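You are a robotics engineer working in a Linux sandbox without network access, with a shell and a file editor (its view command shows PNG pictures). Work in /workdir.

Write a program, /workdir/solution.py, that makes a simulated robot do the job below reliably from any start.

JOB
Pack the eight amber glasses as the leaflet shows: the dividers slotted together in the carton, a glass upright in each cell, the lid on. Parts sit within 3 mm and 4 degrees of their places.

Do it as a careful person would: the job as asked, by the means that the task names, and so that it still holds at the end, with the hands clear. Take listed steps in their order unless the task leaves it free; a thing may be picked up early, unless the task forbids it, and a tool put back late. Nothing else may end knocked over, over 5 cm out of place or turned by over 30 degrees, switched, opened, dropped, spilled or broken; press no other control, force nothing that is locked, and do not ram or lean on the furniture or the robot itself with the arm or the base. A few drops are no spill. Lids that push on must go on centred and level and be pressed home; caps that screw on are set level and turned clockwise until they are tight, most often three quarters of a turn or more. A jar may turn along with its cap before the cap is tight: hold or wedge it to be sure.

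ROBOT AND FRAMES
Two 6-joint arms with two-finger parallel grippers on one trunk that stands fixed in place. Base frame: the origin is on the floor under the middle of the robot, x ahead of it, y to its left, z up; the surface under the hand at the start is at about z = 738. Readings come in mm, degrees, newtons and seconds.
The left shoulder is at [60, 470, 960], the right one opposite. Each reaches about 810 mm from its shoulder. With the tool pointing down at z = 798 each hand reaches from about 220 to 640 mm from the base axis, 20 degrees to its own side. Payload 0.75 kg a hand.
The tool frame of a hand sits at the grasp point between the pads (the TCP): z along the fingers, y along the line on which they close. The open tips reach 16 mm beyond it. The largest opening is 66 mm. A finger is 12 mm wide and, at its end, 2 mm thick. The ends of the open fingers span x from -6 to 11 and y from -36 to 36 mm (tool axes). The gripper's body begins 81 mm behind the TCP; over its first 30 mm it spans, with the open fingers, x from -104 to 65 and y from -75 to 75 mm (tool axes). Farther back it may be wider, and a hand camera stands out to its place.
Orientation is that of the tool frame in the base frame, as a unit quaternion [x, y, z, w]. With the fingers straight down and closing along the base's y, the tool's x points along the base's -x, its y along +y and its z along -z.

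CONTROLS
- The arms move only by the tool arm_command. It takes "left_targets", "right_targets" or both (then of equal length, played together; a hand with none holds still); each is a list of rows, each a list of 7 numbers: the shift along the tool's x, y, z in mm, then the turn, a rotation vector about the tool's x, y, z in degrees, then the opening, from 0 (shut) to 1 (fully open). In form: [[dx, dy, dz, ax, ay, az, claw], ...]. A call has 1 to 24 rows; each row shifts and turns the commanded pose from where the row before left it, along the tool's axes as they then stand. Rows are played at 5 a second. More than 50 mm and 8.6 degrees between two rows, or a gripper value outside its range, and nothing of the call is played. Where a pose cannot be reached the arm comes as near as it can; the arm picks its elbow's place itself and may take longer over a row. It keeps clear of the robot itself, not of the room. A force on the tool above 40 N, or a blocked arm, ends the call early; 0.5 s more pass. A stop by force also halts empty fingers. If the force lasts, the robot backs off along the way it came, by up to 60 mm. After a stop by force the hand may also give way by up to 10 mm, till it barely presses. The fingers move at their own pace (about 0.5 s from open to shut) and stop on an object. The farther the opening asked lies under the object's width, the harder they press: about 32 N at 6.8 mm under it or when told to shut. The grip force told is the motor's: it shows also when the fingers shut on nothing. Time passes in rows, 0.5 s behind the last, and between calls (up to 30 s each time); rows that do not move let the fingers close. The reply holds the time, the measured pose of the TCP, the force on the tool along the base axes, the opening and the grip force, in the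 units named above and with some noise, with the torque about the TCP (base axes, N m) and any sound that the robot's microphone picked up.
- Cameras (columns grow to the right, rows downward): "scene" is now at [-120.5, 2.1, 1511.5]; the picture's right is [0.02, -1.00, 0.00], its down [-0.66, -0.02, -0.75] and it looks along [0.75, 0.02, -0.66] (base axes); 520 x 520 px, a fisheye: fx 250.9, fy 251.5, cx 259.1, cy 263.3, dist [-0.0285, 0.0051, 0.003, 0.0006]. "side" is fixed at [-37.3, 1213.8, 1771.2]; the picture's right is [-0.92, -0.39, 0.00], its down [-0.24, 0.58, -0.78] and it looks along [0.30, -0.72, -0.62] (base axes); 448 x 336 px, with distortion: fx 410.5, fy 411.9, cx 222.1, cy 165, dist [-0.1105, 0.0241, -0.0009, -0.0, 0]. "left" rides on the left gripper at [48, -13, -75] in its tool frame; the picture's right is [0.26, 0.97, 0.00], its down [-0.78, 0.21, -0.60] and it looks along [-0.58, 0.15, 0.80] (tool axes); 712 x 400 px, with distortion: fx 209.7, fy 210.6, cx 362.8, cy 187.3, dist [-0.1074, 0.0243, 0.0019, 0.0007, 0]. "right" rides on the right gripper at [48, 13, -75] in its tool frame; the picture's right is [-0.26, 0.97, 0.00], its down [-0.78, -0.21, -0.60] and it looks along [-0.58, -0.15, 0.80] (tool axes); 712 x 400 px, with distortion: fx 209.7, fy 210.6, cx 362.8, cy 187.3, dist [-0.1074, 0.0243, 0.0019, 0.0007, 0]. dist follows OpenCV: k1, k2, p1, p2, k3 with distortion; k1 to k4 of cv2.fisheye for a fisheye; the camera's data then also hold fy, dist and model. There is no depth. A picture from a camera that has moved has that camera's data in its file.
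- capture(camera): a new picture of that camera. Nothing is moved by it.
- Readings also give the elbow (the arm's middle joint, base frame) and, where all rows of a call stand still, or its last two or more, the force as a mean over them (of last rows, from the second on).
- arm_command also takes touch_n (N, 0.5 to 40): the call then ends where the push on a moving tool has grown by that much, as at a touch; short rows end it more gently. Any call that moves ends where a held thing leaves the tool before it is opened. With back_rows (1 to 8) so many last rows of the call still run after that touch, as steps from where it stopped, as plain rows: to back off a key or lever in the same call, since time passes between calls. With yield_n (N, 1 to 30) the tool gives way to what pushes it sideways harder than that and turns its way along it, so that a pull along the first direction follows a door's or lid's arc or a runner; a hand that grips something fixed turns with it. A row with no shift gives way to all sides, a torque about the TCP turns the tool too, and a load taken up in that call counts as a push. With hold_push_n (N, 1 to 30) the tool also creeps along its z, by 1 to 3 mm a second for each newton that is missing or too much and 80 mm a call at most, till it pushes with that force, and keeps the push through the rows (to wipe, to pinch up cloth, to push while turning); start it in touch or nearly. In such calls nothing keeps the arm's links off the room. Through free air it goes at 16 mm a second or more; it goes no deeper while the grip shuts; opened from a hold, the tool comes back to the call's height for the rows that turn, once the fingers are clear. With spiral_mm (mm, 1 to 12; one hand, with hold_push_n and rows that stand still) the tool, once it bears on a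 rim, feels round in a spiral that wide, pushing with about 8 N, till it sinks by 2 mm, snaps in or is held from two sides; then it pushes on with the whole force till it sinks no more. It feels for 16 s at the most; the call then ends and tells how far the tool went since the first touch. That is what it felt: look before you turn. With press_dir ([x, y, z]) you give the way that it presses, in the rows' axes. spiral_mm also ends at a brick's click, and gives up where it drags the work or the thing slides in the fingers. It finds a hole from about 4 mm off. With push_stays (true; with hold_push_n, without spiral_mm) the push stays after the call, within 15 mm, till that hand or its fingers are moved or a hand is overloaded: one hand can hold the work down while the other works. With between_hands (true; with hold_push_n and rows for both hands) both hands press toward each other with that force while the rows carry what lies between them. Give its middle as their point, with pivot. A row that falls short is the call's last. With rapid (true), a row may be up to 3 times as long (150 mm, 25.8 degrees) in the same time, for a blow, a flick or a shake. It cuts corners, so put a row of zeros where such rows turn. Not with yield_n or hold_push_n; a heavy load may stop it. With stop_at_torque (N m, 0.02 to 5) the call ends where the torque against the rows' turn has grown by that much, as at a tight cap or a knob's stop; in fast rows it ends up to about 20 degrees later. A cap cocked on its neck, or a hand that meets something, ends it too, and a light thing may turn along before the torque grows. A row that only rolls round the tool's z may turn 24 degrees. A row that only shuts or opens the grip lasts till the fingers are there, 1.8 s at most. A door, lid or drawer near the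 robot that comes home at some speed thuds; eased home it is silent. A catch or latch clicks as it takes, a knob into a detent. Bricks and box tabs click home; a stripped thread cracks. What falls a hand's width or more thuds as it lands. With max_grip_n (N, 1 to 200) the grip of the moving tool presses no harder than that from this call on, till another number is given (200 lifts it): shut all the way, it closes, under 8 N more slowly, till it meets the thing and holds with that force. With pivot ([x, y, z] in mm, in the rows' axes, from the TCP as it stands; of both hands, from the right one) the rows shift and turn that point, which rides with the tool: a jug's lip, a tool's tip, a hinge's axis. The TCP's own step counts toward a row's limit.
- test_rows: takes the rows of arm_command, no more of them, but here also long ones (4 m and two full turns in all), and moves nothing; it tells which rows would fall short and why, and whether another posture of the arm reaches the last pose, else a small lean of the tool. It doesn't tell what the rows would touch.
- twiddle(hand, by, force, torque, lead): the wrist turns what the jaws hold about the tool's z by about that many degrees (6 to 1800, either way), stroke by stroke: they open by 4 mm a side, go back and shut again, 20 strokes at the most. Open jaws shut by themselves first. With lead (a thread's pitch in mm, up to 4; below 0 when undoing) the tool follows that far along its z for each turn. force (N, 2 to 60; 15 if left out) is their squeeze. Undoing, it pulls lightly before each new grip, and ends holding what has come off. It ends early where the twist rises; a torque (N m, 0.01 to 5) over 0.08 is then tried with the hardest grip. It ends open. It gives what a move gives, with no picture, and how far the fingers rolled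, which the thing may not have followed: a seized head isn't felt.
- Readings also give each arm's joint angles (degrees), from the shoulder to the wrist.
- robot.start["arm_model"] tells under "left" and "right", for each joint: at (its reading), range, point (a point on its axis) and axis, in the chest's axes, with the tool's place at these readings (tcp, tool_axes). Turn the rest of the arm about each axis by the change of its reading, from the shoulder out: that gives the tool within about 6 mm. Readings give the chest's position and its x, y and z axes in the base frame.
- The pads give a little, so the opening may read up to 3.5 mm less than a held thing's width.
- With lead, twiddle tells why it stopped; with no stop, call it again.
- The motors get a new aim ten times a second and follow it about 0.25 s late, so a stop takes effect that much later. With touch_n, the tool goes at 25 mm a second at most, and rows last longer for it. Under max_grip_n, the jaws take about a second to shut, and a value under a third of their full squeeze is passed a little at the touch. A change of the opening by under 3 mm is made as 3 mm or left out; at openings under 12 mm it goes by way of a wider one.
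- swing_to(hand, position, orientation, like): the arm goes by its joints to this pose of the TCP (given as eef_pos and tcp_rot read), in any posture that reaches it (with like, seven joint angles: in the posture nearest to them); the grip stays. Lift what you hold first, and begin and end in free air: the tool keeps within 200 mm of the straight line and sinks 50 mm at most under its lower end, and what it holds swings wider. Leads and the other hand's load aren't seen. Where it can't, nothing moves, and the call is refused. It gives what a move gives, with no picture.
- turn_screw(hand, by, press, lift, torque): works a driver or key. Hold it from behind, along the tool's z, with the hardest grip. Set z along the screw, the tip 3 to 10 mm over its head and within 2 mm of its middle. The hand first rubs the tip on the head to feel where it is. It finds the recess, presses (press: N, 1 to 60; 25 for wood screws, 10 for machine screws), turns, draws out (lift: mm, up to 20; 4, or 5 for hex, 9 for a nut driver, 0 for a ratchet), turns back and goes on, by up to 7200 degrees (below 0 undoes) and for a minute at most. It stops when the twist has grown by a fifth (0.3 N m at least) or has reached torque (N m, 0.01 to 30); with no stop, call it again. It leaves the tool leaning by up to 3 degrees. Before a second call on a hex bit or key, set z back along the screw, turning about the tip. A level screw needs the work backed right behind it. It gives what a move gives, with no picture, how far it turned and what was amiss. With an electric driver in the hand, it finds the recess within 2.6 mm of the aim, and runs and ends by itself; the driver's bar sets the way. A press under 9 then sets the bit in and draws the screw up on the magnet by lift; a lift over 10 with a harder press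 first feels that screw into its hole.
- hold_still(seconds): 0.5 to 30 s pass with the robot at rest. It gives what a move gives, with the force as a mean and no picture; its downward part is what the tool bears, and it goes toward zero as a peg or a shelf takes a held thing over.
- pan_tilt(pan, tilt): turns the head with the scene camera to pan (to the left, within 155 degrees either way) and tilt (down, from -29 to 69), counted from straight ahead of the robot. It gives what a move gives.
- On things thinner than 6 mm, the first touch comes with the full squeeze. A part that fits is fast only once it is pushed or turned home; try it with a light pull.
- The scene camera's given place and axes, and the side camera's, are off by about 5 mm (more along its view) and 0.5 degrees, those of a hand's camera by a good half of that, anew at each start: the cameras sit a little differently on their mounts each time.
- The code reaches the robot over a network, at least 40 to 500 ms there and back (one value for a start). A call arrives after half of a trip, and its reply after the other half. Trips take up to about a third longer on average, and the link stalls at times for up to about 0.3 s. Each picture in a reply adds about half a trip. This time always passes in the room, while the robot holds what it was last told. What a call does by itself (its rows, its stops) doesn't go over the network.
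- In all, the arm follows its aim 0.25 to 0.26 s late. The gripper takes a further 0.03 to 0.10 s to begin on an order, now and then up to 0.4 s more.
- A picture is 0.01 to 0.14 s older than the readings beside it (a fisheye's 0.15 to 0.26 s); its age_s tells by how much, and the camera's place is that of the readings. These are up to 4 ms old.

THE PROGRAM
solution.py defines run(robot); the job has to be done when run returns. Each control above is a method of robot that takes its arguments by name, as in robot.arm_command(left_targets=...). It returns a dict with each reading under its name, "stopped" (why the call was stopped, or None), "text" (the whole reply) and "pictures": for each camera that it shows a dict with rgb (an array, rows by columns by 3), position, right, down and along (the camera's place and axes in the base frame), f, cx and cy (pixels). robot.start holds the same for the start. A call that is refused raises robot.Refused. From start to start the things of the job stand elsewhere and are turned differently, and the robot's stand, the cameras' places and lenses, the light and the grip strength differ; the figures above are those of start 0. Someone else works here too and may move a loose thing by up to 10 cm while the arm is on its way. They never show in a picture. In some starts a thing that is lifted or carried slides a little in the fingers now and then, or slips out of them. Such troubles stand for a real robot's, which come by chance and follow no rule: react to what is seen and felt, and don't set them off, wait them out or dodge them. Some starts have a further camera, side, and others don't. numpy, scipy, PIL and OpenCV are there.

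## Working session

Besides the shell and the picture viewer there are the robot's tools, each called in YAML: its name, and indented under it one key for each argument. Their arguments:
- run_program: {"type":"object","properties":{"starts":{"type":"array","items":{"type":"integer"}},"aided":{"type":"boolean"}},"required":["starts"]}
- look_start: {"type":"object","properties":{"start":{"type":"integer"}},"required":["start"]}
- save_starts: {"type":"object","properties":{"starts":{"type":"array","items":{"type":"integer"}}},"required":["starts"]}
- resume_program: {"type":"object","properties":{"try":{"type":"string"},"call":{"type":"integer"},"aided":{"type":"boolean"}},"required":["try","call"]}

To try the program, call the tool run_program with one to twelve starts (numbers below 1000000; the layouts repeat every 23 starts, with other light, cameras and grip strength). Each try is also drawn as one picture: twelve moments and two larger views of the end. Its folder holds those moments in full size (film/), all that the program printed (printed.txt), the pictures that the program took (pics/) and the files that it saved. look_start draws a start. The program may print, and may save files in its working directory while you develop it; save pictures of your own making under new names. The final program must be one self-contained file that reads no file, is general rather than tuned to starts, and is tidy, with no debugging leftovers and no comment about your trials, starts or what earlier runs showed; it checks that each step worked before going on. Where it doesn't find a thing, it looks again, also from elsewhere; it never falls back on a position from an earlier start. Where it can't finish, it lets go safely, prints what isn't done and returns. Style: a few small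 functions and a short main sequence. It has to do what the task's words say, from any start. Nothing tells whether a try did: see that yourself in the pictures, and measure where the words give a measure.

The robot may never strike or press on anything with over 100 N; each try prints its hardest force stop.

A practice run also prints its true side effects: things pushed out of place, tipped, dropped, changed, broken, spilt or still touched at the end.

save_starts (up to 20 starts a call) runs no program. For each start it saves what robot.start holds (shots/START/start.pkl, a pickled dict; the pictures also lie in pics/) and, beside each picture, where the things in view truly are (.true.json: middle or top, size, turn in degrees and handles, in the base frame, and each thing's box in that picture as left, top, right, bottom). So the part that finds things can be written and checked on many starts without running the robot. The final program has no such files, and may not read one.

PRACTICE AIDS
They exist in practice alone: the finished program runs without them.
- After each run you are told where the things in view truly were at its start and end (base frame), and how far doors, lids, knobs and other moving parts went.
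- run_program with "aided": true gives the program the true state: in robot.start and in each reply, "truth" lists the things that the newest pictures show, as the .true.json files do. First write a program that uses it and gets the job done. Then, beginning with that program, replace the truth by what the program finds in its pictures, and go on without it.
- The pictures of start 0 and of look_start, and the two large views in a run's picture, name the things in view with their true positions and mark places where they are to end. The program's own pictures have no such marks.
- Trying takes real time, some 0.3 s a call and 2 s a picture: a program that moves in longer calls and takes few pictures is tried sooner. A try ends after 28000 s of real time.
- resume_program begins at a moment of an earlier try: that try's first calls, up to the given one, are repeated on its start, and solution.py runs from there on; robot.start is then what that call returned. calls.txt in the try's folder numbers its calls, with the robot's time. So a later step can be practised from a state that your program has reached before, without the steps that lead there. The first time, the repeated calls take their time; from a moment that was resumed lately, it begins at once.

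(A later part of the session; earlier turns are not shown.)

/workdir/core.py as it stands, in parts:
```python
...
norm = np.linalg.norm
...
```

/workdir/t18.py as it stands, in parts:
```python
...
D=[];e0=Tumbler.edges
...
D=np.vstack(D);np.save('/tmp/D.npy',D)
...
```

run_program:
  starts: [342,343,344,345,346,347,348,349,350,351,352,353]
  aided: false

```text
start 342: the program ran to its end; ended at 1085 s after 481 calls; force stops 0; side effects: none; picture: runs/036_start342/film.png
truly, at the start (base frame, mm): glassware carton middle [486.0, -33.0, 769.0], turned -85.0 degrees; long divider middle [585.0, -304.0, 773.0], turned -12.0 degrees; short divider middle [605.0, -210.0, 773.0], turned -12.0 degrees; short divider middle [598.0, -241.0, 773.0], turned -12.0 degrees; short divider middle [592.0, -272.0, 773.0], turned -12.0 degrees; amber glass middle [610.0, 19.0, 779.0], turned 106.0 degrees; amber glass middle [418.0, 267.0, 779.0], turned -7.0 degrees; amber glass middle [551.0, 168.0, 779.0], turned 163.0 degrees; amber glass middle [610.0, 244.0, 779.0], turned 100.0 degrees; amber glass middle [328.0, 46.0, 779.0], turned -141.0 degrees; amber glass middle [636.0, 385.0, 779.0], turned -26.0 degrees; amber glass middle [629.0, -80.0, 779.0], turned 140.0 degrees; amber glass middle [303.0, 137.0, 779.0], turned -19.0 degrees; carton lid middle [628.0, -493.0, 784.0], turned 26.0 degrees; slotted block middle [595.0, -257.0, 750.0], turned -12.0 degrees; arrow block middle [422.0, 483.0, 768.0], turned -84.0 degrees
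truly, at the end (base frame, mm): glassware carton middle [376.0, -88.0, 769.0], turned -180.0 degrees; long divider middle [376.0, -88.0, 769.0], turned 0.0 degrees; short divider middle [377.0, -88.0, 769.0], turned 91.0 degrees; short divider middle [316.0, -88.0, 769.0], turned 90.0 degrees; short divider middle [436.0, -88.0, 769.0], turned 91.0 degrees; amber glass middle [466.0, -117.0, 783.0], turned 116.0 degrees; amber glass middle [285.0, -59.0, 783.0], turned -16.0 degrees; amber glass middle [286.0, -119.0, 783.0], turned 153.0 degrees; amber glass middle [406.0, -117.0, 783.0], turned 120.0 degrees; amber glass middle [406.0, -58.0, 783.0], turned -151.0 degrees; amber glass middle [345.0, -118.0, 783.0], turned -76.0 degrees; amber glass middle [346.0, -59.0, 783.0], turned 60.0 degrees; amber glass middle [467.0, -57.0, 783.0], turned -40.0 degrees; carton lid middle [376.0, -87.0, 812.0], turned 0.0 degrees; arrow block middle [422.0, 483.0, 768.0], turned -84.0 degrees; letter f block middle [421.0, 563.0, 768.0], turned -92.0 degrees
Trying again: a part is not where it should be.
The glasses are packed.

start 343: the program ran to its end; ended at 1102 s after 507 calls; force stops 0; side effects: none; picture: runs/036_start343/film.png
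truly, at the start (base frame, mm): glassware carton middle [427.0, -26.0, 769.0], turned -24.0 degrees; long divider middle [612.0, -320.0, 773.0], turned 18.0 degrees; short divider middle [582.0, -228.0, 773.0], turned 18.0 degrees; short divider middle [592.0, -259.0, 773.0], turned 18.0 degrees; short divider middle [602.0, -289.0, 773.0], turned 18.0 degrees; amber glass middle [434.0, 318.0, 779.0], turned 22.0 degrees; amber glass middle [661.0, 196.0, 779.0], turned -85.0 degrees; amber glass middle [623.0, 271.0, 779.0], turned -107.0 degrees; amber glass middle [394.0, 162.0, 779.0], turned 139.0 degrees; amber glass middle [658.0, 351.0, 779.0], turned 22.0 degrees; amber glass middle [612.0, 84.0, 779.0], turned 64.0 degrees; amber glass middle [636.0, -114.0, 779.0], turned -76.0 degrees; amber glass middle [301.0, 174.0, 779.0], turned 57.0 degrees; carton lid middle [610.0, -477.0, 784.0], turned 175.0 degrees; arrow block middle [407.0, 461.0, 768.0], turned -79.0 degrees; letter u block middle [516.0, 474.0, 768.0], turned -88.0 degrees
truly, at the end (base frame, mm): glassware carton middle [312.0, -66.0, 769.0], turned -91.0 degrees; long divider middle [312.0, -66.0, 769.0], turned 90.0 degrees; short divider middle [312.0, -66.0, 769.0], turned 0.0 degrees; short divider middle [312.0, -125.0, 769.0], turned -1.0 degrees; short divider middle [312.0, -5.0, 769.0], turned -1.0 degrees; amber glass middle [282.0, -35.0, 783.0], turned 1.0 degrees; amber glass middle [342.0, -97.0, 783.0], turned -116.0 degrees; amber glass middle [281.0, -155.0, 783.0], turned -157.0 degrees; amber glass middle [282.0, -96.0, 783.0], turned 138.0 degrees; amber glass middle [342.0, -36.0, 783.0], turned -8.0 degrees; amber glass middle [341.0, -157.0, 783.0], turned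 34.0 degrees; amber glass middle [344.0, 25.0, 783.0], turned 3.0 degrees; amber glass middle [283.0, 25.0, 783.0], turned 57.0 degrees; carton lid middle [313.0, -65.0, 812.0], turned -91.0 degrees; arrow block middle [407.0, 461.0, 768.0], turned -79.0 degrees; letter f block middle [397.0, 540.0, 768.0], turned -86.0 degrees
The glasses are packed.

start 344: the program ran to its end; ended at 1163 s after 526 calls; force stops 0; side effects: none; picture: runs/036_start344/film.png
truly, at the start (base frame, mm): glassware carton middle [544.0, -146.0, 779.0], turned 88.0 degrees; long divider middle [574.0, -449.0, 783.0], turned 1.0 degrees; short divider middle [573.0, -353.0, 783.0], turned 1.0 degrees; short divider middle [573.0, -385.0, 783.0], turned 1.0 degrees; short divider middle [574.0, -417.0, 783.0], turned 1.0 degrees; amber glass middle [570.0, 41.0, 789.0], turned 132.0 degrees; amber glass middle [352.0, 40.0, 789.0], turned 91.0 degrees; amber glass middle [699.0, 107.0, 789.0], turned -148.0 degrees; amber glass middle [487.0, 54.0, 789.0], turned -74.0 degrees; amber glass middle [610.0, 236.0, 789.0], turned -103.0 degrees; amber glass middle [474.0, 190.0, 789.0], turned 8.0 degrees; amber glass middle [315.0, -139.0, 789.0], turned -61.0 degrees; amber glass middle [680.0, -194.0, 789.0], turned 174.0 degrees; carton lid middle [566.0, -569.0, 794.0], turned -8.0 degrees; slotted block middle [574.0, -401.0, 760.0], turned 1.0 degrees; arrow block middle [481.0, 326.0, 778.0], turned -87.0 degrees
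truly, at the end (base frame, mm): glassware carton middle [375.0, -92.0, 779.0], turned 0.0 degrees; long divider middle [374.0, -92.0, 779.0], turned 0.0 degrees; short divider middle [374.0, -92.0, 779.0], turned 90.0 degrees; short divider middle [313.0, -92.0, 779.0], turned 90.0 degrees; short divider middle [434.0, -92.0, 779.0], turned 90.0 degrees; amber glass middle [404.0, -122.0, 793.0], turned 112.0 degrees; amber glass middle [345.0, -62.0, 793.0], turned 83.0 degrees; amber glass middle [464.0, -123.0, 793.0], turned -167.0 degrees; amber glass middle [464.0, -62.0, 793.0], turned -84.0 degrees; amber glass middle [345.0, -122.0, 793.0], turned -132.0 degrees; amber glass middle [404.0, -62.0, 793.0], turned -21.0 degrees; amber glass middle [284.0, -62.0, 793.0], turned 19.0 degrees; amber glass middle [285.0, -122.0, 793.0], turned 115.0 degrees; carton lid middle [376.0, -91.0, 822.0], turned 0.0 degrees; letter f block middle [483.0, 406.0, 778.0], turned -94.0 degrees; letter o block middle [484.0, 486.0, 778.0], turned -93.0 degrees
Trying again: a part is not where it should be.
The glasses are packed.

start 345: the program ran to its end; ended at 1132 s after 542 calls; force stops 0; side effects: none; picture: runs/036_start345/film.png
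truly, at the start (base frame, mm): glassware carton middle [524.0, -47.0, 768.0], turned 43.0 degrees; long divider middle [499.0, -314.0, 772.0], turned -7.0 degrees; short divider middle [510.0, -219.0, 772.0], turned -7.0 degrees; short divider middle [507.0, -251.0, 772.0], turned -7.0 degrees; short divider middle [503.0, -282.0, 772.0], turned -7.0 degrees; amber glass middle [485.0, 138.0, 778.0], turned 116.0 degrees; amber glass middle [330.0, 23.0, 778.0], turned -141.0 degrees; amber glass middle [607.0, 210.0, 778.0], turned -29.0 degrees; amber glass middle [745.0, 312.0, 778.0], turned 116.0 degrees; amber glass middle [626.0, 137.0, 778.0], turned -178.0 degrees; amber glass middle [489.0, 318.0, 778.0], turned -159.0 degrees; amber glass middle [398.0, 318.0, 778.0], turned 17.0 degrees; amber glass middle [635.0, 302.0, 778.0], turned -64.0 degrees; carton lid middle [499.0, -464.0, 783.0], turned -178.0 degrees; slotted block middle [505.0, -267.0, 749.0], turned -7.0 degrees; arrow block middle [446.0, 458.0, 767.0], turned -87.0 degrees
truly, at the end (base frame, mm): glassware carton middle [320.0, -57.0, 768.0], turned 90.0 degrees; long divider middle [320.0, -57.0, 768.0], turned 90.0 degrees; short divider middle [320.0, -57.0, 768.0], turned -1.0 degrees; short divider middle [320.0, 3.0, 768.0], turned 0.0 degrees; short divider middle [320.0, -118.0, 768.0], turned 0.0 degrees; amber glass middle [349.0, -27.0, 782.0], turned 115.0 degrees; amber glass middle [289.0, -27.0, 782.0], turned -121.0 degrees; amber glass middle [349.0, -89.0, 782.0], turned -60.0 degrees; amber glass middle [289.0, -87.0, 782.0], turned 106.0 degrees; amber glass middle [350.0, -147.0, 782.0], turned -178.0 degrees; amber glass middle [349.0, 33.0, 782.0], turned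 160.0 degrees; amber glass middle [289.0, 33.0, 782.0], turned -4.0 degrees; amber glass middle [289.0, -147.0, 782.0], turned -114.0 degrees; carton lid middle [321.0, -56.0, 811.0], turned -90.0 degrees; arrow block middle [446.0, 458.0, 767.0], turned -87.0 degrees; letter f block middle [447.0, 538.0, 767.0], turned -94.0 degrees
The glasses are packed.

start 346: the program ran to its end; ended at 1078 s after 505 calls; force stops 0; side effects: none; picture: runs/036_start346/film.png
truly, at the start (base frame, mm): glassware carton middle [423.0, -112.0, 768.0], turned 30.0 degrees; long divider middle [614.0, -373.0, 772.0], turned -2.0 degrees; short divider middle [617.0, -277.0, 772.0], turned -2.0 degrees; short divider middle [616.0, -309.0, 772.0], turned -2.0 degrees; short divider middle [615.0, -341.0, 772.0], turned -2.0 degrees; amber glass middle [647.0, -51.0, 778.0], turned -177.0 degrees; amber glass middle [643.0, 296.0, 778.0], turned 158.0 degrees; amber glass middle [615.0, 123.0, 778.0], turned -139.0 degrees; amber glass middle [466.0, 239.0, 778.0], turned 115.0 degrees; amber glass middle [394.0, 149.0, 778.0], turned -8.0 degrees; amber glass middle [447.0, 77.0, 778.0], turned -177.0 degrees; amber glass middle [616.0, -148.0, 778.0], turned -52.0 degrees; amber glass middle [579.0, 234.0, 778.0], turned 1.0 degrees; carton lid middle [687.0, -497.0, 783.0], turned -2.0 degrees; arrow block middle [465.0, 368.0, 767.0], turned -82.0 degrees; letter f block middle [461.0, 447.0, 767.0], turned -90.0 degrees
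truly, at the end (base frame, mm): glassware carton middle [426.0, -114.0, 768.0], turned 30.0 degrees; long divider middle [426.0, -114.0, 768.0], turned 30.0 degrees; short divider middle [427.0, -114.0, 768.0], turned 120.0 degrees; short divider middle [478.0, -84.0, 768.0], turned 120.0 degrees; short divider middle [375.0, -144.0, 768.0], turned 121.0 degrees; amber glass middle [489.0, -42.0, 782.0], turned 123.0 degrees; amber glass middle [416.0, -156.0, 782.0], turned 176.0 degrees; amber glass middle [466.0, -124.0, 782.0], turned 171.0 degrees; amber glass middle [333.0, -134.0, 782.0], turned 45.0 degrees; amber glass middle [520.0, -93.0, 782.0], turned 32.0 degrees; amber glass middle [436.0, -73.0, 782.0], turned 174.0 degrees; amber glass middle [386.0, -104.0, 782.0], turned 8.0 degrees; amber glass middle [365.0, -185.0, 782.0], turned 20.0 degrees; carton lid middle [427.0, -112.0, 811.0], turned 30.0 degrees; letter f block middle [461.0, 447.0, 767.0], turned -90.0 degrees; letter o block middle [457.0, 527.0, 767.0], turned -88.0 degrees
The glasses are packed.

start 347: the program ran to its end; ended at 1014 s after 476 calls; force stops 0; side effects: none; picture: runs/036_start347/film.png
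truly, at the start (base frame, mm): glassware carton middle [382.0, -92.0, 777.0], turned -3.0 degrees; long divider middle [498.0, -323.0, 781.0], turned -2.0 degrees; short divider middle [502.0, -227.0, 781.0], turned -2.0 degrees; short divider middle [500.0, -259.0, 781.0], turned -2.0 degrees; short divider middle [499.0, -291.0, 781.0], turned -2.0 degrees; amber glass middle [604.0, 301.0, 787.0], turned -55.0 degrees; amber glass middle [619.0, -76.0, 787.0], turned -179.0 degrees; amber glass middle [364.0, 395.0, 787.0], turned 148.0 degrees; amber glass middle [363.0, 252.0, 787.0], turned -138.0 degrees; amber glass middle [650.0, 215.0, 787.0], turned -85.0 degrees; amber glass middle [545.0, 68.0, 787.0], turned -156.0 degrees; amber glass middle [287.0, 88.0, 787.0], turned 105.0 degrees; amber glass middle [521.0, 258.0, 787.0], turned -25.0 degrees; carton lid middle [553.0, -520.0, 792.0], turned -48.0 degrees; slotted block middle [500.0, -275.0, 758.0], turned -2.0 degrees
truly, at the end (base frame, mm): glassware carton middle [384.0, -92.0, 777.0], turned -4.0 degrees; long divider middle [384.0, -92.0, 777.0], turned -4.0 degrees; short divider middle [385.0, -92.0, 777.0], turned 87.0 degrees; short divider middle [444.0, -96.0, 777.0], turned 86.0 degrees; short divider middle [325.0, -88.0, 777.0], turned 87.0 degrees; amber glass middle [351.0, -120.0, 791.0], turned -108.0 degrees; amber glass middle [292.0, -117.0, 791.0], turned -172.0 degrees; amber glass middle [294.0, -56.0, 791.0], turned 115.0 degrees; amber glass middle [357.0, -60.0, 791.0], turned -143.0 degrees; amber glass middle [471.0, -126.0, 791.0], turned -159.0 degrees; amber glass middle [411.0, -124.0, 791.0], turned 169.0 degrees; amber glass middle [415.0, -65.0, 791.0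], turned 71.0 degrees; amber glass middle [475.0, -68.0, 791.0], turned 1.0 degrees; carton lid middle [385.0, -91.0, 820.0], turned -4.0 degrees; arrow block middle [457.0, 453.0, 776.0], turned -90.0 degrees; letter f block middle [463.0, 533.0, 776.0], turned -97.0 degrees
Trying again: a part is not where it should be.
The glasses are packed.

start 348: the program ran to its end; ended at 1069 s after 531 calls; force stops 0; side effects: none; picture: runs/036_start348/film.png
truly, at the start (base frame, mm): glassware carton middle [500.0, -50.0, 762.0], turned -96.0 degrees; long divider middle [502.0, -376.0, 766.0], turned -3.0 degrees; short divider middle [507.0, -281.0, 766.0], turned -3.0 degrees; short divider middle [505.0, -313.0, 766.0], turned -3.0 degrees; short divider middle [504.0, -344.0, 766.0], turned -3.0 degrees; amber glass middle [614.0, -43.0, 772.0], turned 88.0 degrees; amber glass middle [540.0, 186.0, 772.0], turned 125.0 degrees; amber glass middle [663.0, 25.0, 772.0], turned 81.0 degrees; amber glass middle [664.0, 142.0, 772.0], turned -92.0 degrees; amber glass middle [673.0, -170.0, 772.0], turned 138.0 degrees; amber glass middle [424.0, 369.0, 772.0], turned -74.0 degrees; amber glass middle [372.0, -110.0, 772.0], turned 108.0 degrees; amber glass middle [566.0, 293.0, 772.0], turned 29.0 degrees; carton lid middle [539.0, -564.0, 777.0], turned -82.0 degrees; slotted block middle [504.0, -329.0, 743.0], turned -3.0 degrees; arrow block middle [508.0, 413.0, 761.0], turned -92.0 degrees
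truly, at the end (base frame, mm): glassware carton middle [313.0, -54.0, 762.0], turned -89.0 degrees; long divider middle [313.0, -54.0, 762.0], turned 91.0 degrees; short divider middle [313.0, -53.0, 762.0], turned 1.0 degrees; short divider middle [312.0, 6.0, 762.0], turned 0.0 degrees; short divider middle [314.0, -114.0, 762.0], turned 0.0 degrees; amber glass middle [283.0, -25.0, 776.0], turned 47.0 degrees; amber glass middle [343.0, -84.0, 776.0], turned 95.0 degrees; amber glass middle [282.0, 37.0, 776.0], turned -18.0 degrees; amber glass middle [344.0, -144.0, 776.0], turned -132.0 degrees; amber glass middle [343.0, 38.0, 776.0], turned -142.0 degrees; amber glass middle [283.0, -85.0, 776.0], turned -104.0 degrees; amber glass middle [283.0, -144.0, 776.0], turned 117.0 degrees; amber glass middle [343.0, -23.0, 776.0], turned 9.0 degrees; carton lid middle [313.0, -53.0, 805.0], turned 91.0 degrees; arrow block middle [508.0, 413.0, 761.0], turned -92.0 degrees; letter f block middle [517.0, 493.0, 761.0], turned -99.0 degrees
The glasses are packed.

start 349: the program ran to its end; ended at 1112 s after 520 calls; force stops 0; side effects: none; picture: runs/036_start349/film.png
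truly, at the start (base frame, mm): glassware carton middle [494.0, 40.0, 766.0], turned -84.0 degrees; long divider middle [526.0, -219.0, 770.0], turned 7.0 degrees; short divider middle [514.0, -124.0, 770.0], turned 7.0 degrees; short divider middle [518.0, -156.0, 770.0], turned 7.0 degrees; short divider middle [522.0, -187.0, 770.0], turned 7.0 degrees; amber glass middle [314.0, 296.0, 776.0], turned 63.0 degrees; amber glass middle [491.0, 232.0, 776.0], turned -10.0 degrees; amber glass middle [615.0, 430.0, 776.0], turned 128.0 degrees; amber glass middle [624.0, 172.0, 776.0], turned 174.0 degrees; amber glass middle [292.0, 45.0, 776.0], turned -80.0 degrees; amber glass middle [343.0, 449.0, 776.0], turned -117.0 degrees; amber glass middle [605.0, 334.0, 776.0], turned 22.0 degrees; amber glass middle [615.0, 65.0, 776.0], turned -93.0 degrees; carton lid middle [606.0, -359.0, 781.0], turned 32.0 degrees; slotted block middle [520.0, -172.0, 747.0], turned 7.0 degrees; arrow block middle [389.0, 532.0, 765.0], turned -79.0 degrees
truly, at the end (base frame, mm): glassware carton middle [318.0, -53.0, 766.0], turned -90.0 degrees; long divider middle [318.0, -54.0, 766.0], turned 90.0 degrees; short divider middle [318.0, -53.0, 766.0], turned 0.0 degrees; short divider middle [317.0, -113.0, 766.0], turned 0.0 degrees; short divider middle [318.0, 6.0, 766.0], turned -1.0 degrees; amber glass middle [288.0, -23.0, 780.0], turned 43.0 degrees; amber glass middle [348.0, 37.0, 780.0], turned -40.0 degrees; amber glass middle [348.0, -23.0, 780.0], turned 78.0 degrees; amber glass middle [287.0, -142.0, 780.0], turned 134.0 degrees; amber glass middle [287.0, -82.0, 780.0], turned -81.0 degrees; amber glass middle [288.0, 38.0, 780.0], turned -157.0 degrees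; amber glass middle [349.0, -83.0, 780.0], turned -28.0 degrees; carton lid middle [318.0, -52.0, 809.0], turned 90.0 degrees; arrow block middle [389.0, 532.0, 765.0], turned -79.0 degrees; letter f block middle [380.0, 611.0, 765.0], turned -87.0 degrees; letter u block middle [498.0, 544.0, 765.0], turned -88.0 degrees
The glasses are packed.

start 350: the program ran to its end; ended at 1311 s after 590 calls; force stops 0; side effects: none; picture: runs/036_start350/film.png
truly, at the start (base frame, mm): glassware carton middle [553.0, -176.0, 770.0], turned 8.0 degrees; long divider middle [538.0, -429.0, 774.0], turned -1.0 degrees; short divider middle [540.0, -333.0, 774.0], turned -1.0 degrees; short divider middle [539.0, -365.0, 774.0], turned -1.0 degrees; short divider middle [538.0, -397.0, 774.0], turned -1.0 degrees; amber glass middle [422.0, 1.0, 781.0], turned 150.0 degrees; amber glass middle [317.0, 33.0, 781.0], turned -153.0 degrees; amber glass middle [425.0, 197.0, 781.0], turned 92.0 degrees; amber glass middle [552.0, 46.0, 781.0], turned -18.0 degrees; amber glass middle [568.0, 152.0, 781.0], turned 104.0 degrees; amber glass middle [654.0, 190.0, 781.0], turned 153.0 degrees; amber glass middle [644.0, 47.0, 781.0], turned 160.0 degrees; amber glass middle [728.0, 244.0, 781.0], turned 85.0 degrees; carton lid middle [521.0, -595.0, 785.0], turned 37.0 degrees; sign base middle [526.0, 729.0, 829.0], turned -92.0 degrees; letter o block middle [490.0, 490.0, 769.0], turned -93.0 degrees
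truly, at the end (base frame, mm): glassware carton middle [394.0, -112.0, 770.0], turned -16.0 degrees; long divider middle [394.0, -111.0, 770.0], turned -16.0 degrees; short divider middle [394.0, -112.0, 770.0], turned 74.0 degrees; short divider middle [451.0, -128.0, 770.0], turned 75.0 degrees; short divider middle [336.0, -94.0, 770.0], turned 74.0 degrees; amber glass middle [316.0, -56.0, 785.0], turned 165.0 degrees; amber glass middle [431.0, -91.0, 785.0], turned -178.0 degrees; amber glass middle [473.0, -165.0, 785.0], turned 55.0 degrees; amber glass middle [299.0, -116.0, 785.0], turned 79.0 degrees; amber glass middle [488.0, -107.0, 785.0], turned 148.0 degrees; amber glass middle [415.0, -149.0, 785.0], turned 131.0 degrees; amber glass middle [356.0, -133.0, 785.0], turned 50.0 degrees; carton lid middle [394.0, -110.0, 813.0], turned -16.0 degrees; letter f block middle [488.0, 410.0, 769.0], turned -95.0 degrees; letter o block middle [490.0, 490.0, 769.0], turned -93.0 degrees; arrow block middle [485.0, 330.0, 769.0], turned -87.0 degrees
Trying again: a part is not where it should be.
The glasses are packed.

start 351: the program ran to its end; ended at 1173 s after 518 calls; force stops 0; side effects: none; picture: runs/036_start351/film.png
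truly, at the start (base frame, mm): glassware carton middle [483.0, -11.0, 777.0], turned -90.0 degrees; long divider middle [471.0, -288.0, 781.0], turned -2.0 degrees; short divider middle [474.0, -192.0, 781.0], turned -2.0 degrees; short divider middle [473.0, -224.0, 781.0], turned -2.0 degrees; short divider middle [472.0, -256.0, 781.0], turned -2.0 degrees; amber glass middle [339.0, -54.0, 788.0], turned 68.0 degrees; amber glass middle [706.0, 318.0, 788.0], turned -124.0 degrees; amber glass middle [322.0, 263.0, 788.0], turned -78.0 degrees; amber glass middle [454.0, 160.0, 788.0], turned -13.0 degrees; amber glass middle [575.0, 191.0, 788.0], turned 39.0 degrees; amber glass middle [678.0, 126.0, 788.0], turned 31.0 degrees; amber glass middle [607.0, -36.0, 788.0], turned -52.0 degrees; amber glass middle [386.0, 335.0, 788.0], turned -33.0 degrees; carton lid middle [529.0, -468.0, 792.0], turned -153.0 degrees; arrow block middle [430.0, 489.0, 776.0], turned -85.0 degrees; letter u block middle [540.0, 490.0, 776.0], turned -94.0 degrees
truly, at the end (base frame, mm): glassware carton middle [316.0, -50.0, 777.0], turned -90.0 degrees; long divider middle [316.0, -50.0, 777.0], turned 90.0 degrees; short divider middle [316.0, -50.0, 777.0], turned 0.0 degrees; short divider middle [316.0, -110.0, 777.0], turned 0.0 degrees; short divider middle [316.0, 10.0, 777.0], turned 0.0 degrees; amber glass middle [286.0, -80.0, 792.0], turned 88.0 degrees; amber glass middle [347.0, -81.0, 792.0], turned -163.0 degrees; amber glass middle [285.0, 41.0, 792.0], turned -77.0 degrees; amber glass middle [346.0, -19.0, 792.0], turned -13.0 degrees; amber glass middle [346.0, 41.0, 792.0], turned 10.0 degrees; amber glass middle [348.0, -140.0, 792.0], turned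 -9.0 degrees; amber glass middle [286.0, -139.0, 792.0], turned -132.0 degrees; amber glass middle [286.0, -21.0, 792.0], turned -53.0 degrees; carton lid middle [318.0, -49.0, 820.0], turned -90.0 degrees; arrow block middle [430.0, 489.0, 776.0], turned -85.0 degrees; letter f block middle [429.0, 569.0, 776.0], turned -93.0 degrees
The glasses are packed.

start 352: the program ran to its end; ended at 1160 s after 488 calls; force stops 0; side effects: none; picture: runs/036_start352/film.png
truly, at the start (base frame, mm): glassware carton middle [380.0, -138.0, 762.0], turned 101.0 degrees; long divider middle [603.0, -229.0, 766.0], turned 33.0 degrees; short divider middle [552.0, -148.0, 766.0], turned 33.0 degrees; short divider middle [569.0, -175.0, 766.0], turned 33.0 degrees; short divider middle [586.0, -202.0, 766.0], turned 33.0 degrees; amber glass middle [512.0, 309.0, 772.0], turned -158.0 degrees; amber glass middle [493.0, 157.0, 772.0], turned 71.0 degrees; amber glass middle [535.0, 235.0, 772.0], turned 83.0 degrees; amber glass middle [275.0, 217.0, 772.0], turned 149.0 degrees; amber glass middle [577.0, 164.0, 772.0], turned -90.0 degrees; amber glass middle [442.0, 61.0, 772.0], turned -59.0 degrees; amber glass middle [675.0, 250.0, 772.0], turned 81.0 degrees; amber glass middle [559.0, -8.0, 772.0], turned -5.0 degrees; carton lid middle [476.0, -450.0, 777.0], turned 9.0 degrees; slotted block middle [577.0, -188.0, 743.0], turned 33.0 degrees
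truly, at the end (base frame, mm): glassware carton middle [381.0, -137.0, 762.0], turned 101.0 degrees; long divider middle [382.0, -136.0, 762.0], turned 101.0 degrees; short divider middle [381.0, -137.0, 762.0], turned 11.0 degrees; short divider middle [392.0, -196.0, 762.0], turned 11.0 degrees; short divider middle [371.0, -77.0, 762.0], turned 11.0 degrees; amber glass middle [369.0, -231.0, 776.0], turned 114.0 degrees; amber glass middle [357.0, -172.0, 776.0], turned -18.0 degrees; amber glass middle [345.0, -114.0, 776.0], turned 54.0 degrees; amber glass middle [334.0, -55.0, 776.0], turned 110.0 degrees; amber glass middle [405.0, -102.0, 776.0], turned -110.0 degrees; amber glass middle [394.0, -44.0, 776.0], turned -58.0 degrees; amber glass middle [417.0, -161.0, 776.0], turned 93.0 degrees; amber glass middle [428.0, -219.0, 776.0], turned -70.0 degrees; carton lid middle [382.0, -136.0, 805.0], turned 101.0 degrees; arrow block middle [391.0, 502.0, 761.0], turned -81.0 degrees; letter f block middle [385.0, 582.0, 761.0], turned -89.0 degrees
The glasses are packed.

start 353: the program ran to its end; ended at 1077 s after 513 calls; force stops 0; side effects: none; picture: runs/036_start353/film.png
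truly, at the start (base frame, mm): glassware carton middle [473.0, 14.0, 768.0], turned 1.0 degrees; long divider middle [546.0, -257.0, 772.0], turned 1.0 degrees; short divider middle [545.0, -161.0, 772.0], turned 1.0 degrees; short divider middle [545.0, -193.0, 772.0], turned 1.0 degrees; short divider middle [546.0, -225.0, 772.0], turned 1.0 degrees; amber glass middle [335.0, 381.0, 778.0], turned 77.0 degrees; amber glass middle [358.0, 251.0, 778.0], turned -149.0 degrees; amber glass middle [458.0, 170.0, 778.0], turned -74.0 degrees; amber glass middle [647.0, 126.0, 778.0], turned -4.0 degrees; amber glass middle [640.0, 310.0, 778.0], turned 77.0 degrees; amber glass middle [582.0, 228.0, 778.0], turned -179.0 degrees; amber glass middle [519.0, 316.0, 778.0], turned -166.0 degrees; amber glass middle [555.0, 166.0, 778.0], turned 87.0 degrees; carton lid middle [576.0, -408.0, 783.0], turned 174.0 degrees; arrow block middle [504.0, 507.0, 767.0], turned -90.0 degrees; slotted block middle [545.0, -209.0, 749.0], turned 1.0 degrees
truly, at the end (base frame, mm): glassware carton middle [313.0, -60.0, 768.0], turned -91.0 degrees; long divider middle [313.0, -59.0, 768.0], turned 89.0 degrees; short divider middle [313.0, -59.0, 768.0], turned -1.0 degrees; short divider middle [312.0, -119.0, 768.0], turned -1.0 degrees; short divider middle [315.0, 2.0, 768.0], turned -1.0 degrees; amber glass middle [284.0, 30.0, 782.0], turned 47.0 degrees; amber glass middle [283.0, -29.0, 782.0], turned -150.0 degrees; amber glass middle [343.0, -30.0, 782.0], turned -85.0 degrees; amber glass middle [341.0, -152.0, 782.0], turned -34.0 degrees; amber glass middle [342.0, -92.0, 782.0], turned 26.0 degrees; amber glass middle [282.0, -150.0, 782.0], turned -170.0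 degrees; amber glass middle [344.0, 30.0, 782.0], turned 154.0 degrees; amber glass middle [282.0, -90.0, 782.0], turned 66.0 degrees; carton lid middle [314.0, -59.0, 811.0], turned -91.0 degrees; arrow block middle [504.0, 507.0, 767.0], turned -90.0 degrees; letter f block middle [509.0, 586.0, 767.0], turned -97.0 degrees
The glasses are packed.
```

```bash
cd /workdir && cat > t49.py <<'E'
import numpy as np,sys
def check(D):
    for k,row in D.items():
        C,L,S,G,lid=[np.array([[float(x) for x in p.split()] for p in part.split(',')]) for part in row.split(';')]
        C=C[0];a=np.radians(C[2]);R=np.array([[np.cos(a),-np.sin(a)],[np.sin(a),np.cos(a)]])
        loc=lambda P:(P[:,:2]-C[:2])@R
        n=lambda e:np.linalg.norm(e,axis=1).round(1)
        s=loc(S);s[:,0]-=np.round(s[:,0]/60)*60;g=loc(G);cell=np.round((g-30)/60)*60+30
        turn=max(abs((t-C[2]+45)%90-45) for t in np.r_[L[:,2],S[:,2],lid[:,2]])
        print(k,'long',n(loc(L))[0],'short',n(s).max(),len(S),'glass',np.sort(n(g-cell))[-3:],len({tuple(c) for c in cell}),'cells lid',n(loc(lid))[0],'turn',turn)
if __name__=='__main__': check({
342:"376 -88 -180;376 -88 0;377 -88 91,316 -88 90,436 -88 91;466 -117,285 -59,286 -119,406 -117,406 -58,345 -118,346 -59,467 -57;376 -87 0",
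343:"312 -66 -91;312 -66 90;312 -66 0,312 -125 -1,312 -5 -1;282 -35,342 -97,281 -155,282 -96,342 -36,341 -157,344 25,283 25;313 -65 -91",
344:"375 -92 0;374 -92 0;374 -92 90,313 -92 90,434 -92 90;404 -122,345 -62,464 -123,464 -62,345 -122,404 -62,284 -62,285 -122;376 -91 0",
345:"320 -57 90;320 -57 90;320 -57 -1,320 3 0,320 -118 0;349 -27,289 -27,349 -89,289 -87,350 -147,349 33,289 33,289 -147;321 -56 -90",
346:"426 -114 30;426 -114 30;427 -114 120,478 -84 120,375 -144 121;489 -42,416 -156,466 -124,333 -134,520 -93,436 -73,386 -104,365 -185;427 -112 30",
347:"384 -92 -4;384 -92 -4;385 -92 87,444 -96 86,325 -88 87;351 -120,292 -117,294 -56,357 -60,471 -126,411 -124,415 -65,475 -68;385 -91 -4",
348:"313 -54 -89;313 -54 91;313 -53 1,312 6 0,314 -114 0;283 -25,343 -84,282 37,344 -144,343 38,283 -85,283 -144,343 -23;313 -53 91",
349:"318 -53 -90;318 -54 90;318 -53 0,317 -113 0,318 6 -1;288 -23,348 37,348 -23,287 -142,287 -82,288 38,349 -83;318 -52 90",
350:"394 -112 -16;394 -111 -16;394 -112 74,451 -128 75,336 -94 74;316 -56,431 -91,473 -165,299 -116,488 -107,415 -149,356 -133;394 -110 -16",
351:"316 -50 -90;316 -50 90;316 -50 0,316 -110 0,316 10 0;286 -80,347 -81,285 41,346 -19,346 41,348 -140,286 -139,286 -21;318 -49 -90",
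352:"381 -137 101;382 -136 101;381 -137 11,392 -196 11,371 -77 11;369 -231,357 -172,345 -114,334 -55,405 -102,394 -44,417 -161,428 -219;382 -136 101",
353:"313 -60 -91;313 -59 89;313 -59 -1,312 -119 -1,315 2 -1;284 30,283 -29,343 -30,341 -152,342 -92,282 -150,344 30,282 -90;314 -59 -91"})
E
python3 t49.py; for s in 349 350; do ls runs/036_start$s/pics | grep png | tail -32 | tr '\n' ' '; echo; done
```

```text
342 long 0.0 short 1.0 3 glass [1.  1.4 1.4] 8 cells lid 1.0 turn 1.0
343 long 0.0 short 1.5 3 glass [0.8 0.8 1.6] 8 cells lid 1.4 turn 1.0
344 long 1.0 short 2.0 3 glass [1.  1.  1.4] 8 cells lid 1.4 turn 0.0
345 long 0.0 short 1.0 3 glass [1.  1.  2.2] 8 cells lid 1.4 turn 1.0
346 long 0.0 short 1.0 3 glass [1.4 1.9 2.2] 8 cells lid 2.2 turn 1.0
347 long 0.0 short 1.0 3 glass [1.4 2.3 2.3] 8 cells lid 1.4 turn 1.0
348 long 0.0 short 1.0 3 glass [1.6 1.7 2.2] 8 cells lid 1.0 turn 1.0
349 long 1.0 short 1.0 3 glass [1.  1.4 1.4] 7 cells lid 1.0 turn 1.0
350 long 1.0 short 1.5 3 glass [1.  1.2 2.4] 7 cells lid 2.0 turn 1.0
351 long 0.0 short 0.0 3 glass [1.4 1.4 2. ] 8 cells lid 2.2 turn 0.0
352 long 1.4 short 1.8 3 glass [0.9 1.1 1.3] 8 cells lid 1.4 turn 0.0
353 long 1.0 short 2.2 3 glass [0.8 1.5 1.6] 8 cells lid 1.4 turn 0.0
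476_right.png 477_scene.png 480_left.png 482_left.png 488_left.png 489_right.png 491_left.png 492_right.png 494_left.png 495_right.png 503_left.png 504_right.png 508_right.png 510_right.png 513_left.png 515_left.png 516_scene.png 517_scene.png 520_right.png 522_right.png 530_right.png 531_left.png 537_right.png 538_left.png 541_right.png 542_left.png 548_right.png 549_left.png 553_right.png 555_right.png 558_left.png 560_left.png 
549_right.png 550_scene.png 553_left.png 555_left.png 561_left.png 562_right.png 564_left.png 565_right.png 567_left.png 568_right.png 574_left.png 575_right.png 580_right.png 582_right.png 585_left.png 587_left.png 588_scene.png 589_scene.png 592_right.png 594_right.png 602_right.png 603_left.png 608_right.png 609_left.png 611_right.png 612_left.png 618_right.png 619_left.png 624_right.png 626_right.png 629_left.png 631_left.png 
```

```bash
cd /workdir && python3 - <<'E'
import cv2,numpy as np
r=lambda p:cv2.rotate(cv2.imread('runs/036_start'+p+'.png'),cv2.ROTATE_180)
cv2.imwrite('v/final_check.png',np.vstack([np.hstack([r('349/pics/510_right'),r('349/pics/560_left')]),np.hstack([r('350/pics/582_right'),r('350/pics/631_left')])]))
E
```

```text
(no output)
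```

View /workdir/v/final_check.png

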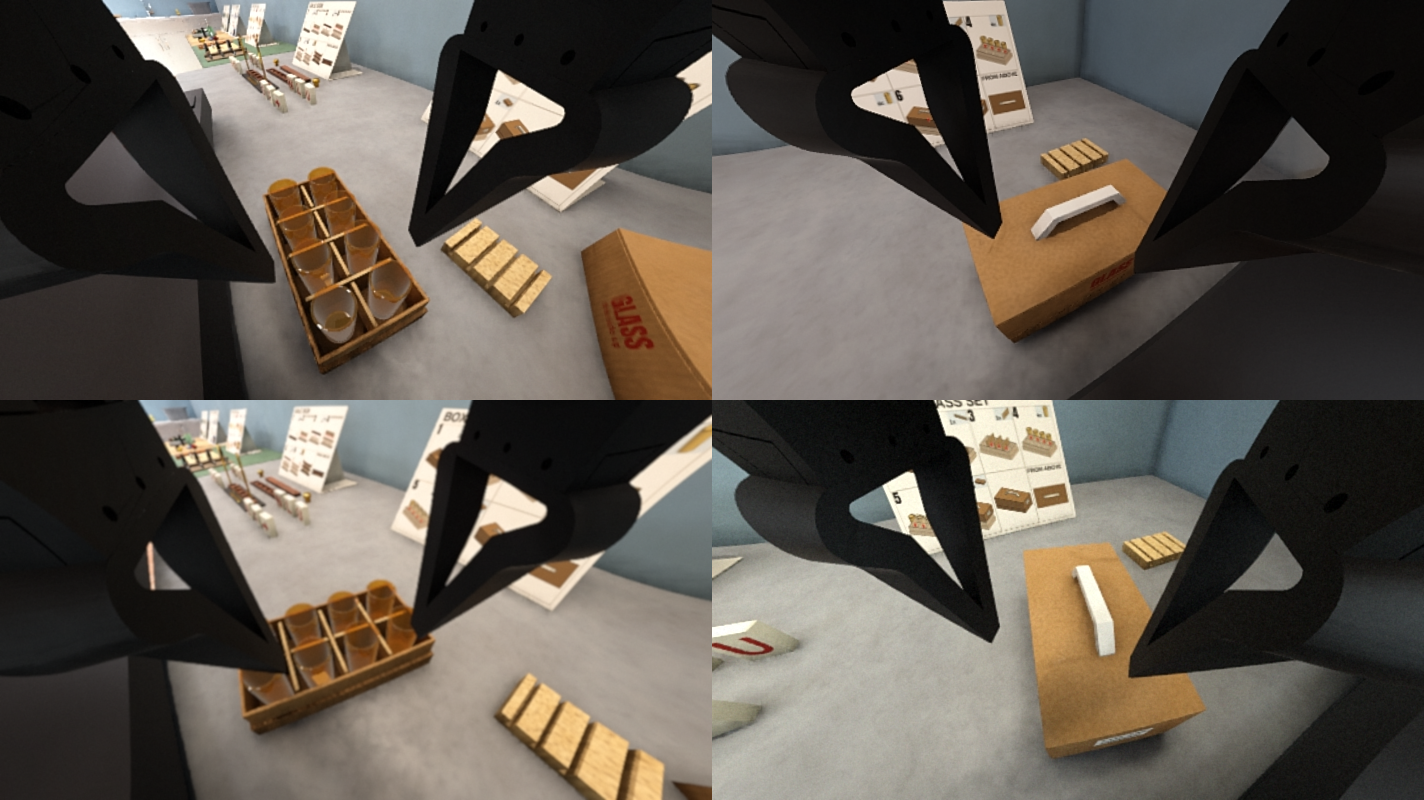

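```bash
cd /workdir && head -c 1500 runs/036_start342/calls.txt; echo; for s in 342 344 347 350; do echo $s; ls runs/036_start$s/pics | grep png | sed 's/.png//; s/_scene/S/; s/[0-9]*_left/l/; s/[0-9]*_right/r/' | tr '\n' ' ' | sed 's/ \([lr]\)/\1/g'; echo; done
```

```text
1 1.7 s pan_tilt
2 2.9 s arm_command
3 4.0 s arm_command
4 7.9 s arm_command
5 11.7 s arm_command
6 11.9 s capture
7 22.0 s arm_command
8 22.2 s capture
9 25.8 s arm_command
10 26.0 s capture
11 30.5 s arm_command
12 35.0 s arm_command
13 35.2 s capture
14 38.7 s arm_command
15 39.0 s capture
16 39.5 s capture
17 44.9 s arm_command
18 50.2 s arm_command
19 50.5 s capture
20 53.1 s arm_command
21 53.4 s capture
22 57.7 s arm_command
23 58.9 s arm_command
24 64.2 s arm_command
25 64.5 s capture
26 71.0 s arm_command
27 71.2 s capture
28 73.8 s arm_command
29 74.0 s capture
30 77.8 s arm_command
31 79.2 s arm_command
32 80.8 s arm_command
33 86.3 s arm_command
34 88.3 s arm_command
35 88.5 s capture
36 91.7 s arm_command
37 91.9 s capture
38 94.4 s arm_command
39 95.9 s arm_command
40 98.1 s arm_command
41 100.1 s arm_command
42 101.6 s arm_command
43 101.9 s capture
44 102.6 s capture
45 103.3 s capture
46 107.7 s arm_command
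47 107.9 s capture
48 110.9 s arm_command
49 111.1 s capture
50 115.1 s arm_command
51 118.0 s arm_command
52 119.3 s arm_command
53 120.8 s arm_command
54 124.6 s arm_command
55 130.0 s arm_command
56 130.2 s capture
57 130.5 s capture
58 137.4 s arm_command
59 139.2 s arm_command
60 142.1 s arm_command
61 142.3 s capture
62 142.7 s capture
63 145.9 s arm_command
64 146.2 s capture
65 146.6 s capture
66 150.4 s arm_command
67 150.6 s capture
68 151.0 s capture
69 154.2 s arm_command
70 155.5 s arm_command
71 157.5 s arm_command
72 158.8 s arm_command
73 1
342
lr 000S 000_side 007Srrll 020Srr 033Srrrrr 057S 058Srrrlrlrlrlrlrrll 110Srrrlrlrlrlrl 145Srrrlrlrlrlrl 184Srrrlrlrlrlrlrrll 231Slllrlrlrlr 262Slllrlrlrlr 294Slllrlrlrlr 323Slllrlrlrlr 352Srrrlrlrlrl 382Srrrlrlrlrl 410Srrrlrlrlrl 439Slllrlrlrlrrrll 480S 481Srrrlrlrlrlrrll 
344
lr 000S 000_side 007Srrll 020Slllll 044Srr 056Srrrrr 080S 081Srrrlrlrlrlrlrrll 132Srrrlrlrlrlrl 172Srrrlrlrlrlrl 209Srrrlrlrlrlrlrrll 258Slllrlrlrlr 291Slllrlrlrlr 322Slllrlrlrlr 354Srrrlrlrlrl 386Slllrlrlrlr 416Slllrlrlrlr 444Srrrlrlrlrl 473Slllrlrlrlrrrll 512S 513Srrrlrlrlrlrlrlrrll 
347
lr 000S 000_side 007Srrll 020S 021Srrrlrlrlrlrlrrll 078Srrrlrlrlrlrlrl 121Srrrlrlrlrlrl 157Srrrlrlrlrlrlrrll 208Slllrlrlrlr 238Slllrlrlrlr 271Slllrlrlrlr 302Srr 312Slllllrlrlrlr 345Slllrlrlrlr 375Srrrlrlrlrl 407Slllrlrlrlr 436Slllrlrlrlrrrll 475S 476Srrrlrlrlrlrrll 
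350
lr 000S 000_side 007Srrll 020Srrrrr 044S 045Srrrlrlrlrlrl 092Srrrlrlrrll 132Srrrlrlrlrlrl 174Srrrlrlrlrlrl 209Srrrlrlrlrlrlrrll 257Srrrlrlrlrl 291Slllrlrlrlr 332Srrrlrl 353Sll 362Slllllrlrlrlr 396Slllrlrlrlr 427Slllrlrlrlr 462Srrrlrlrlrl 492Srrrlrl 514Slllrlrlrlr 550Slllrlrlrlrrrll 588S 589Srrrlrlrlrlrrll 
```

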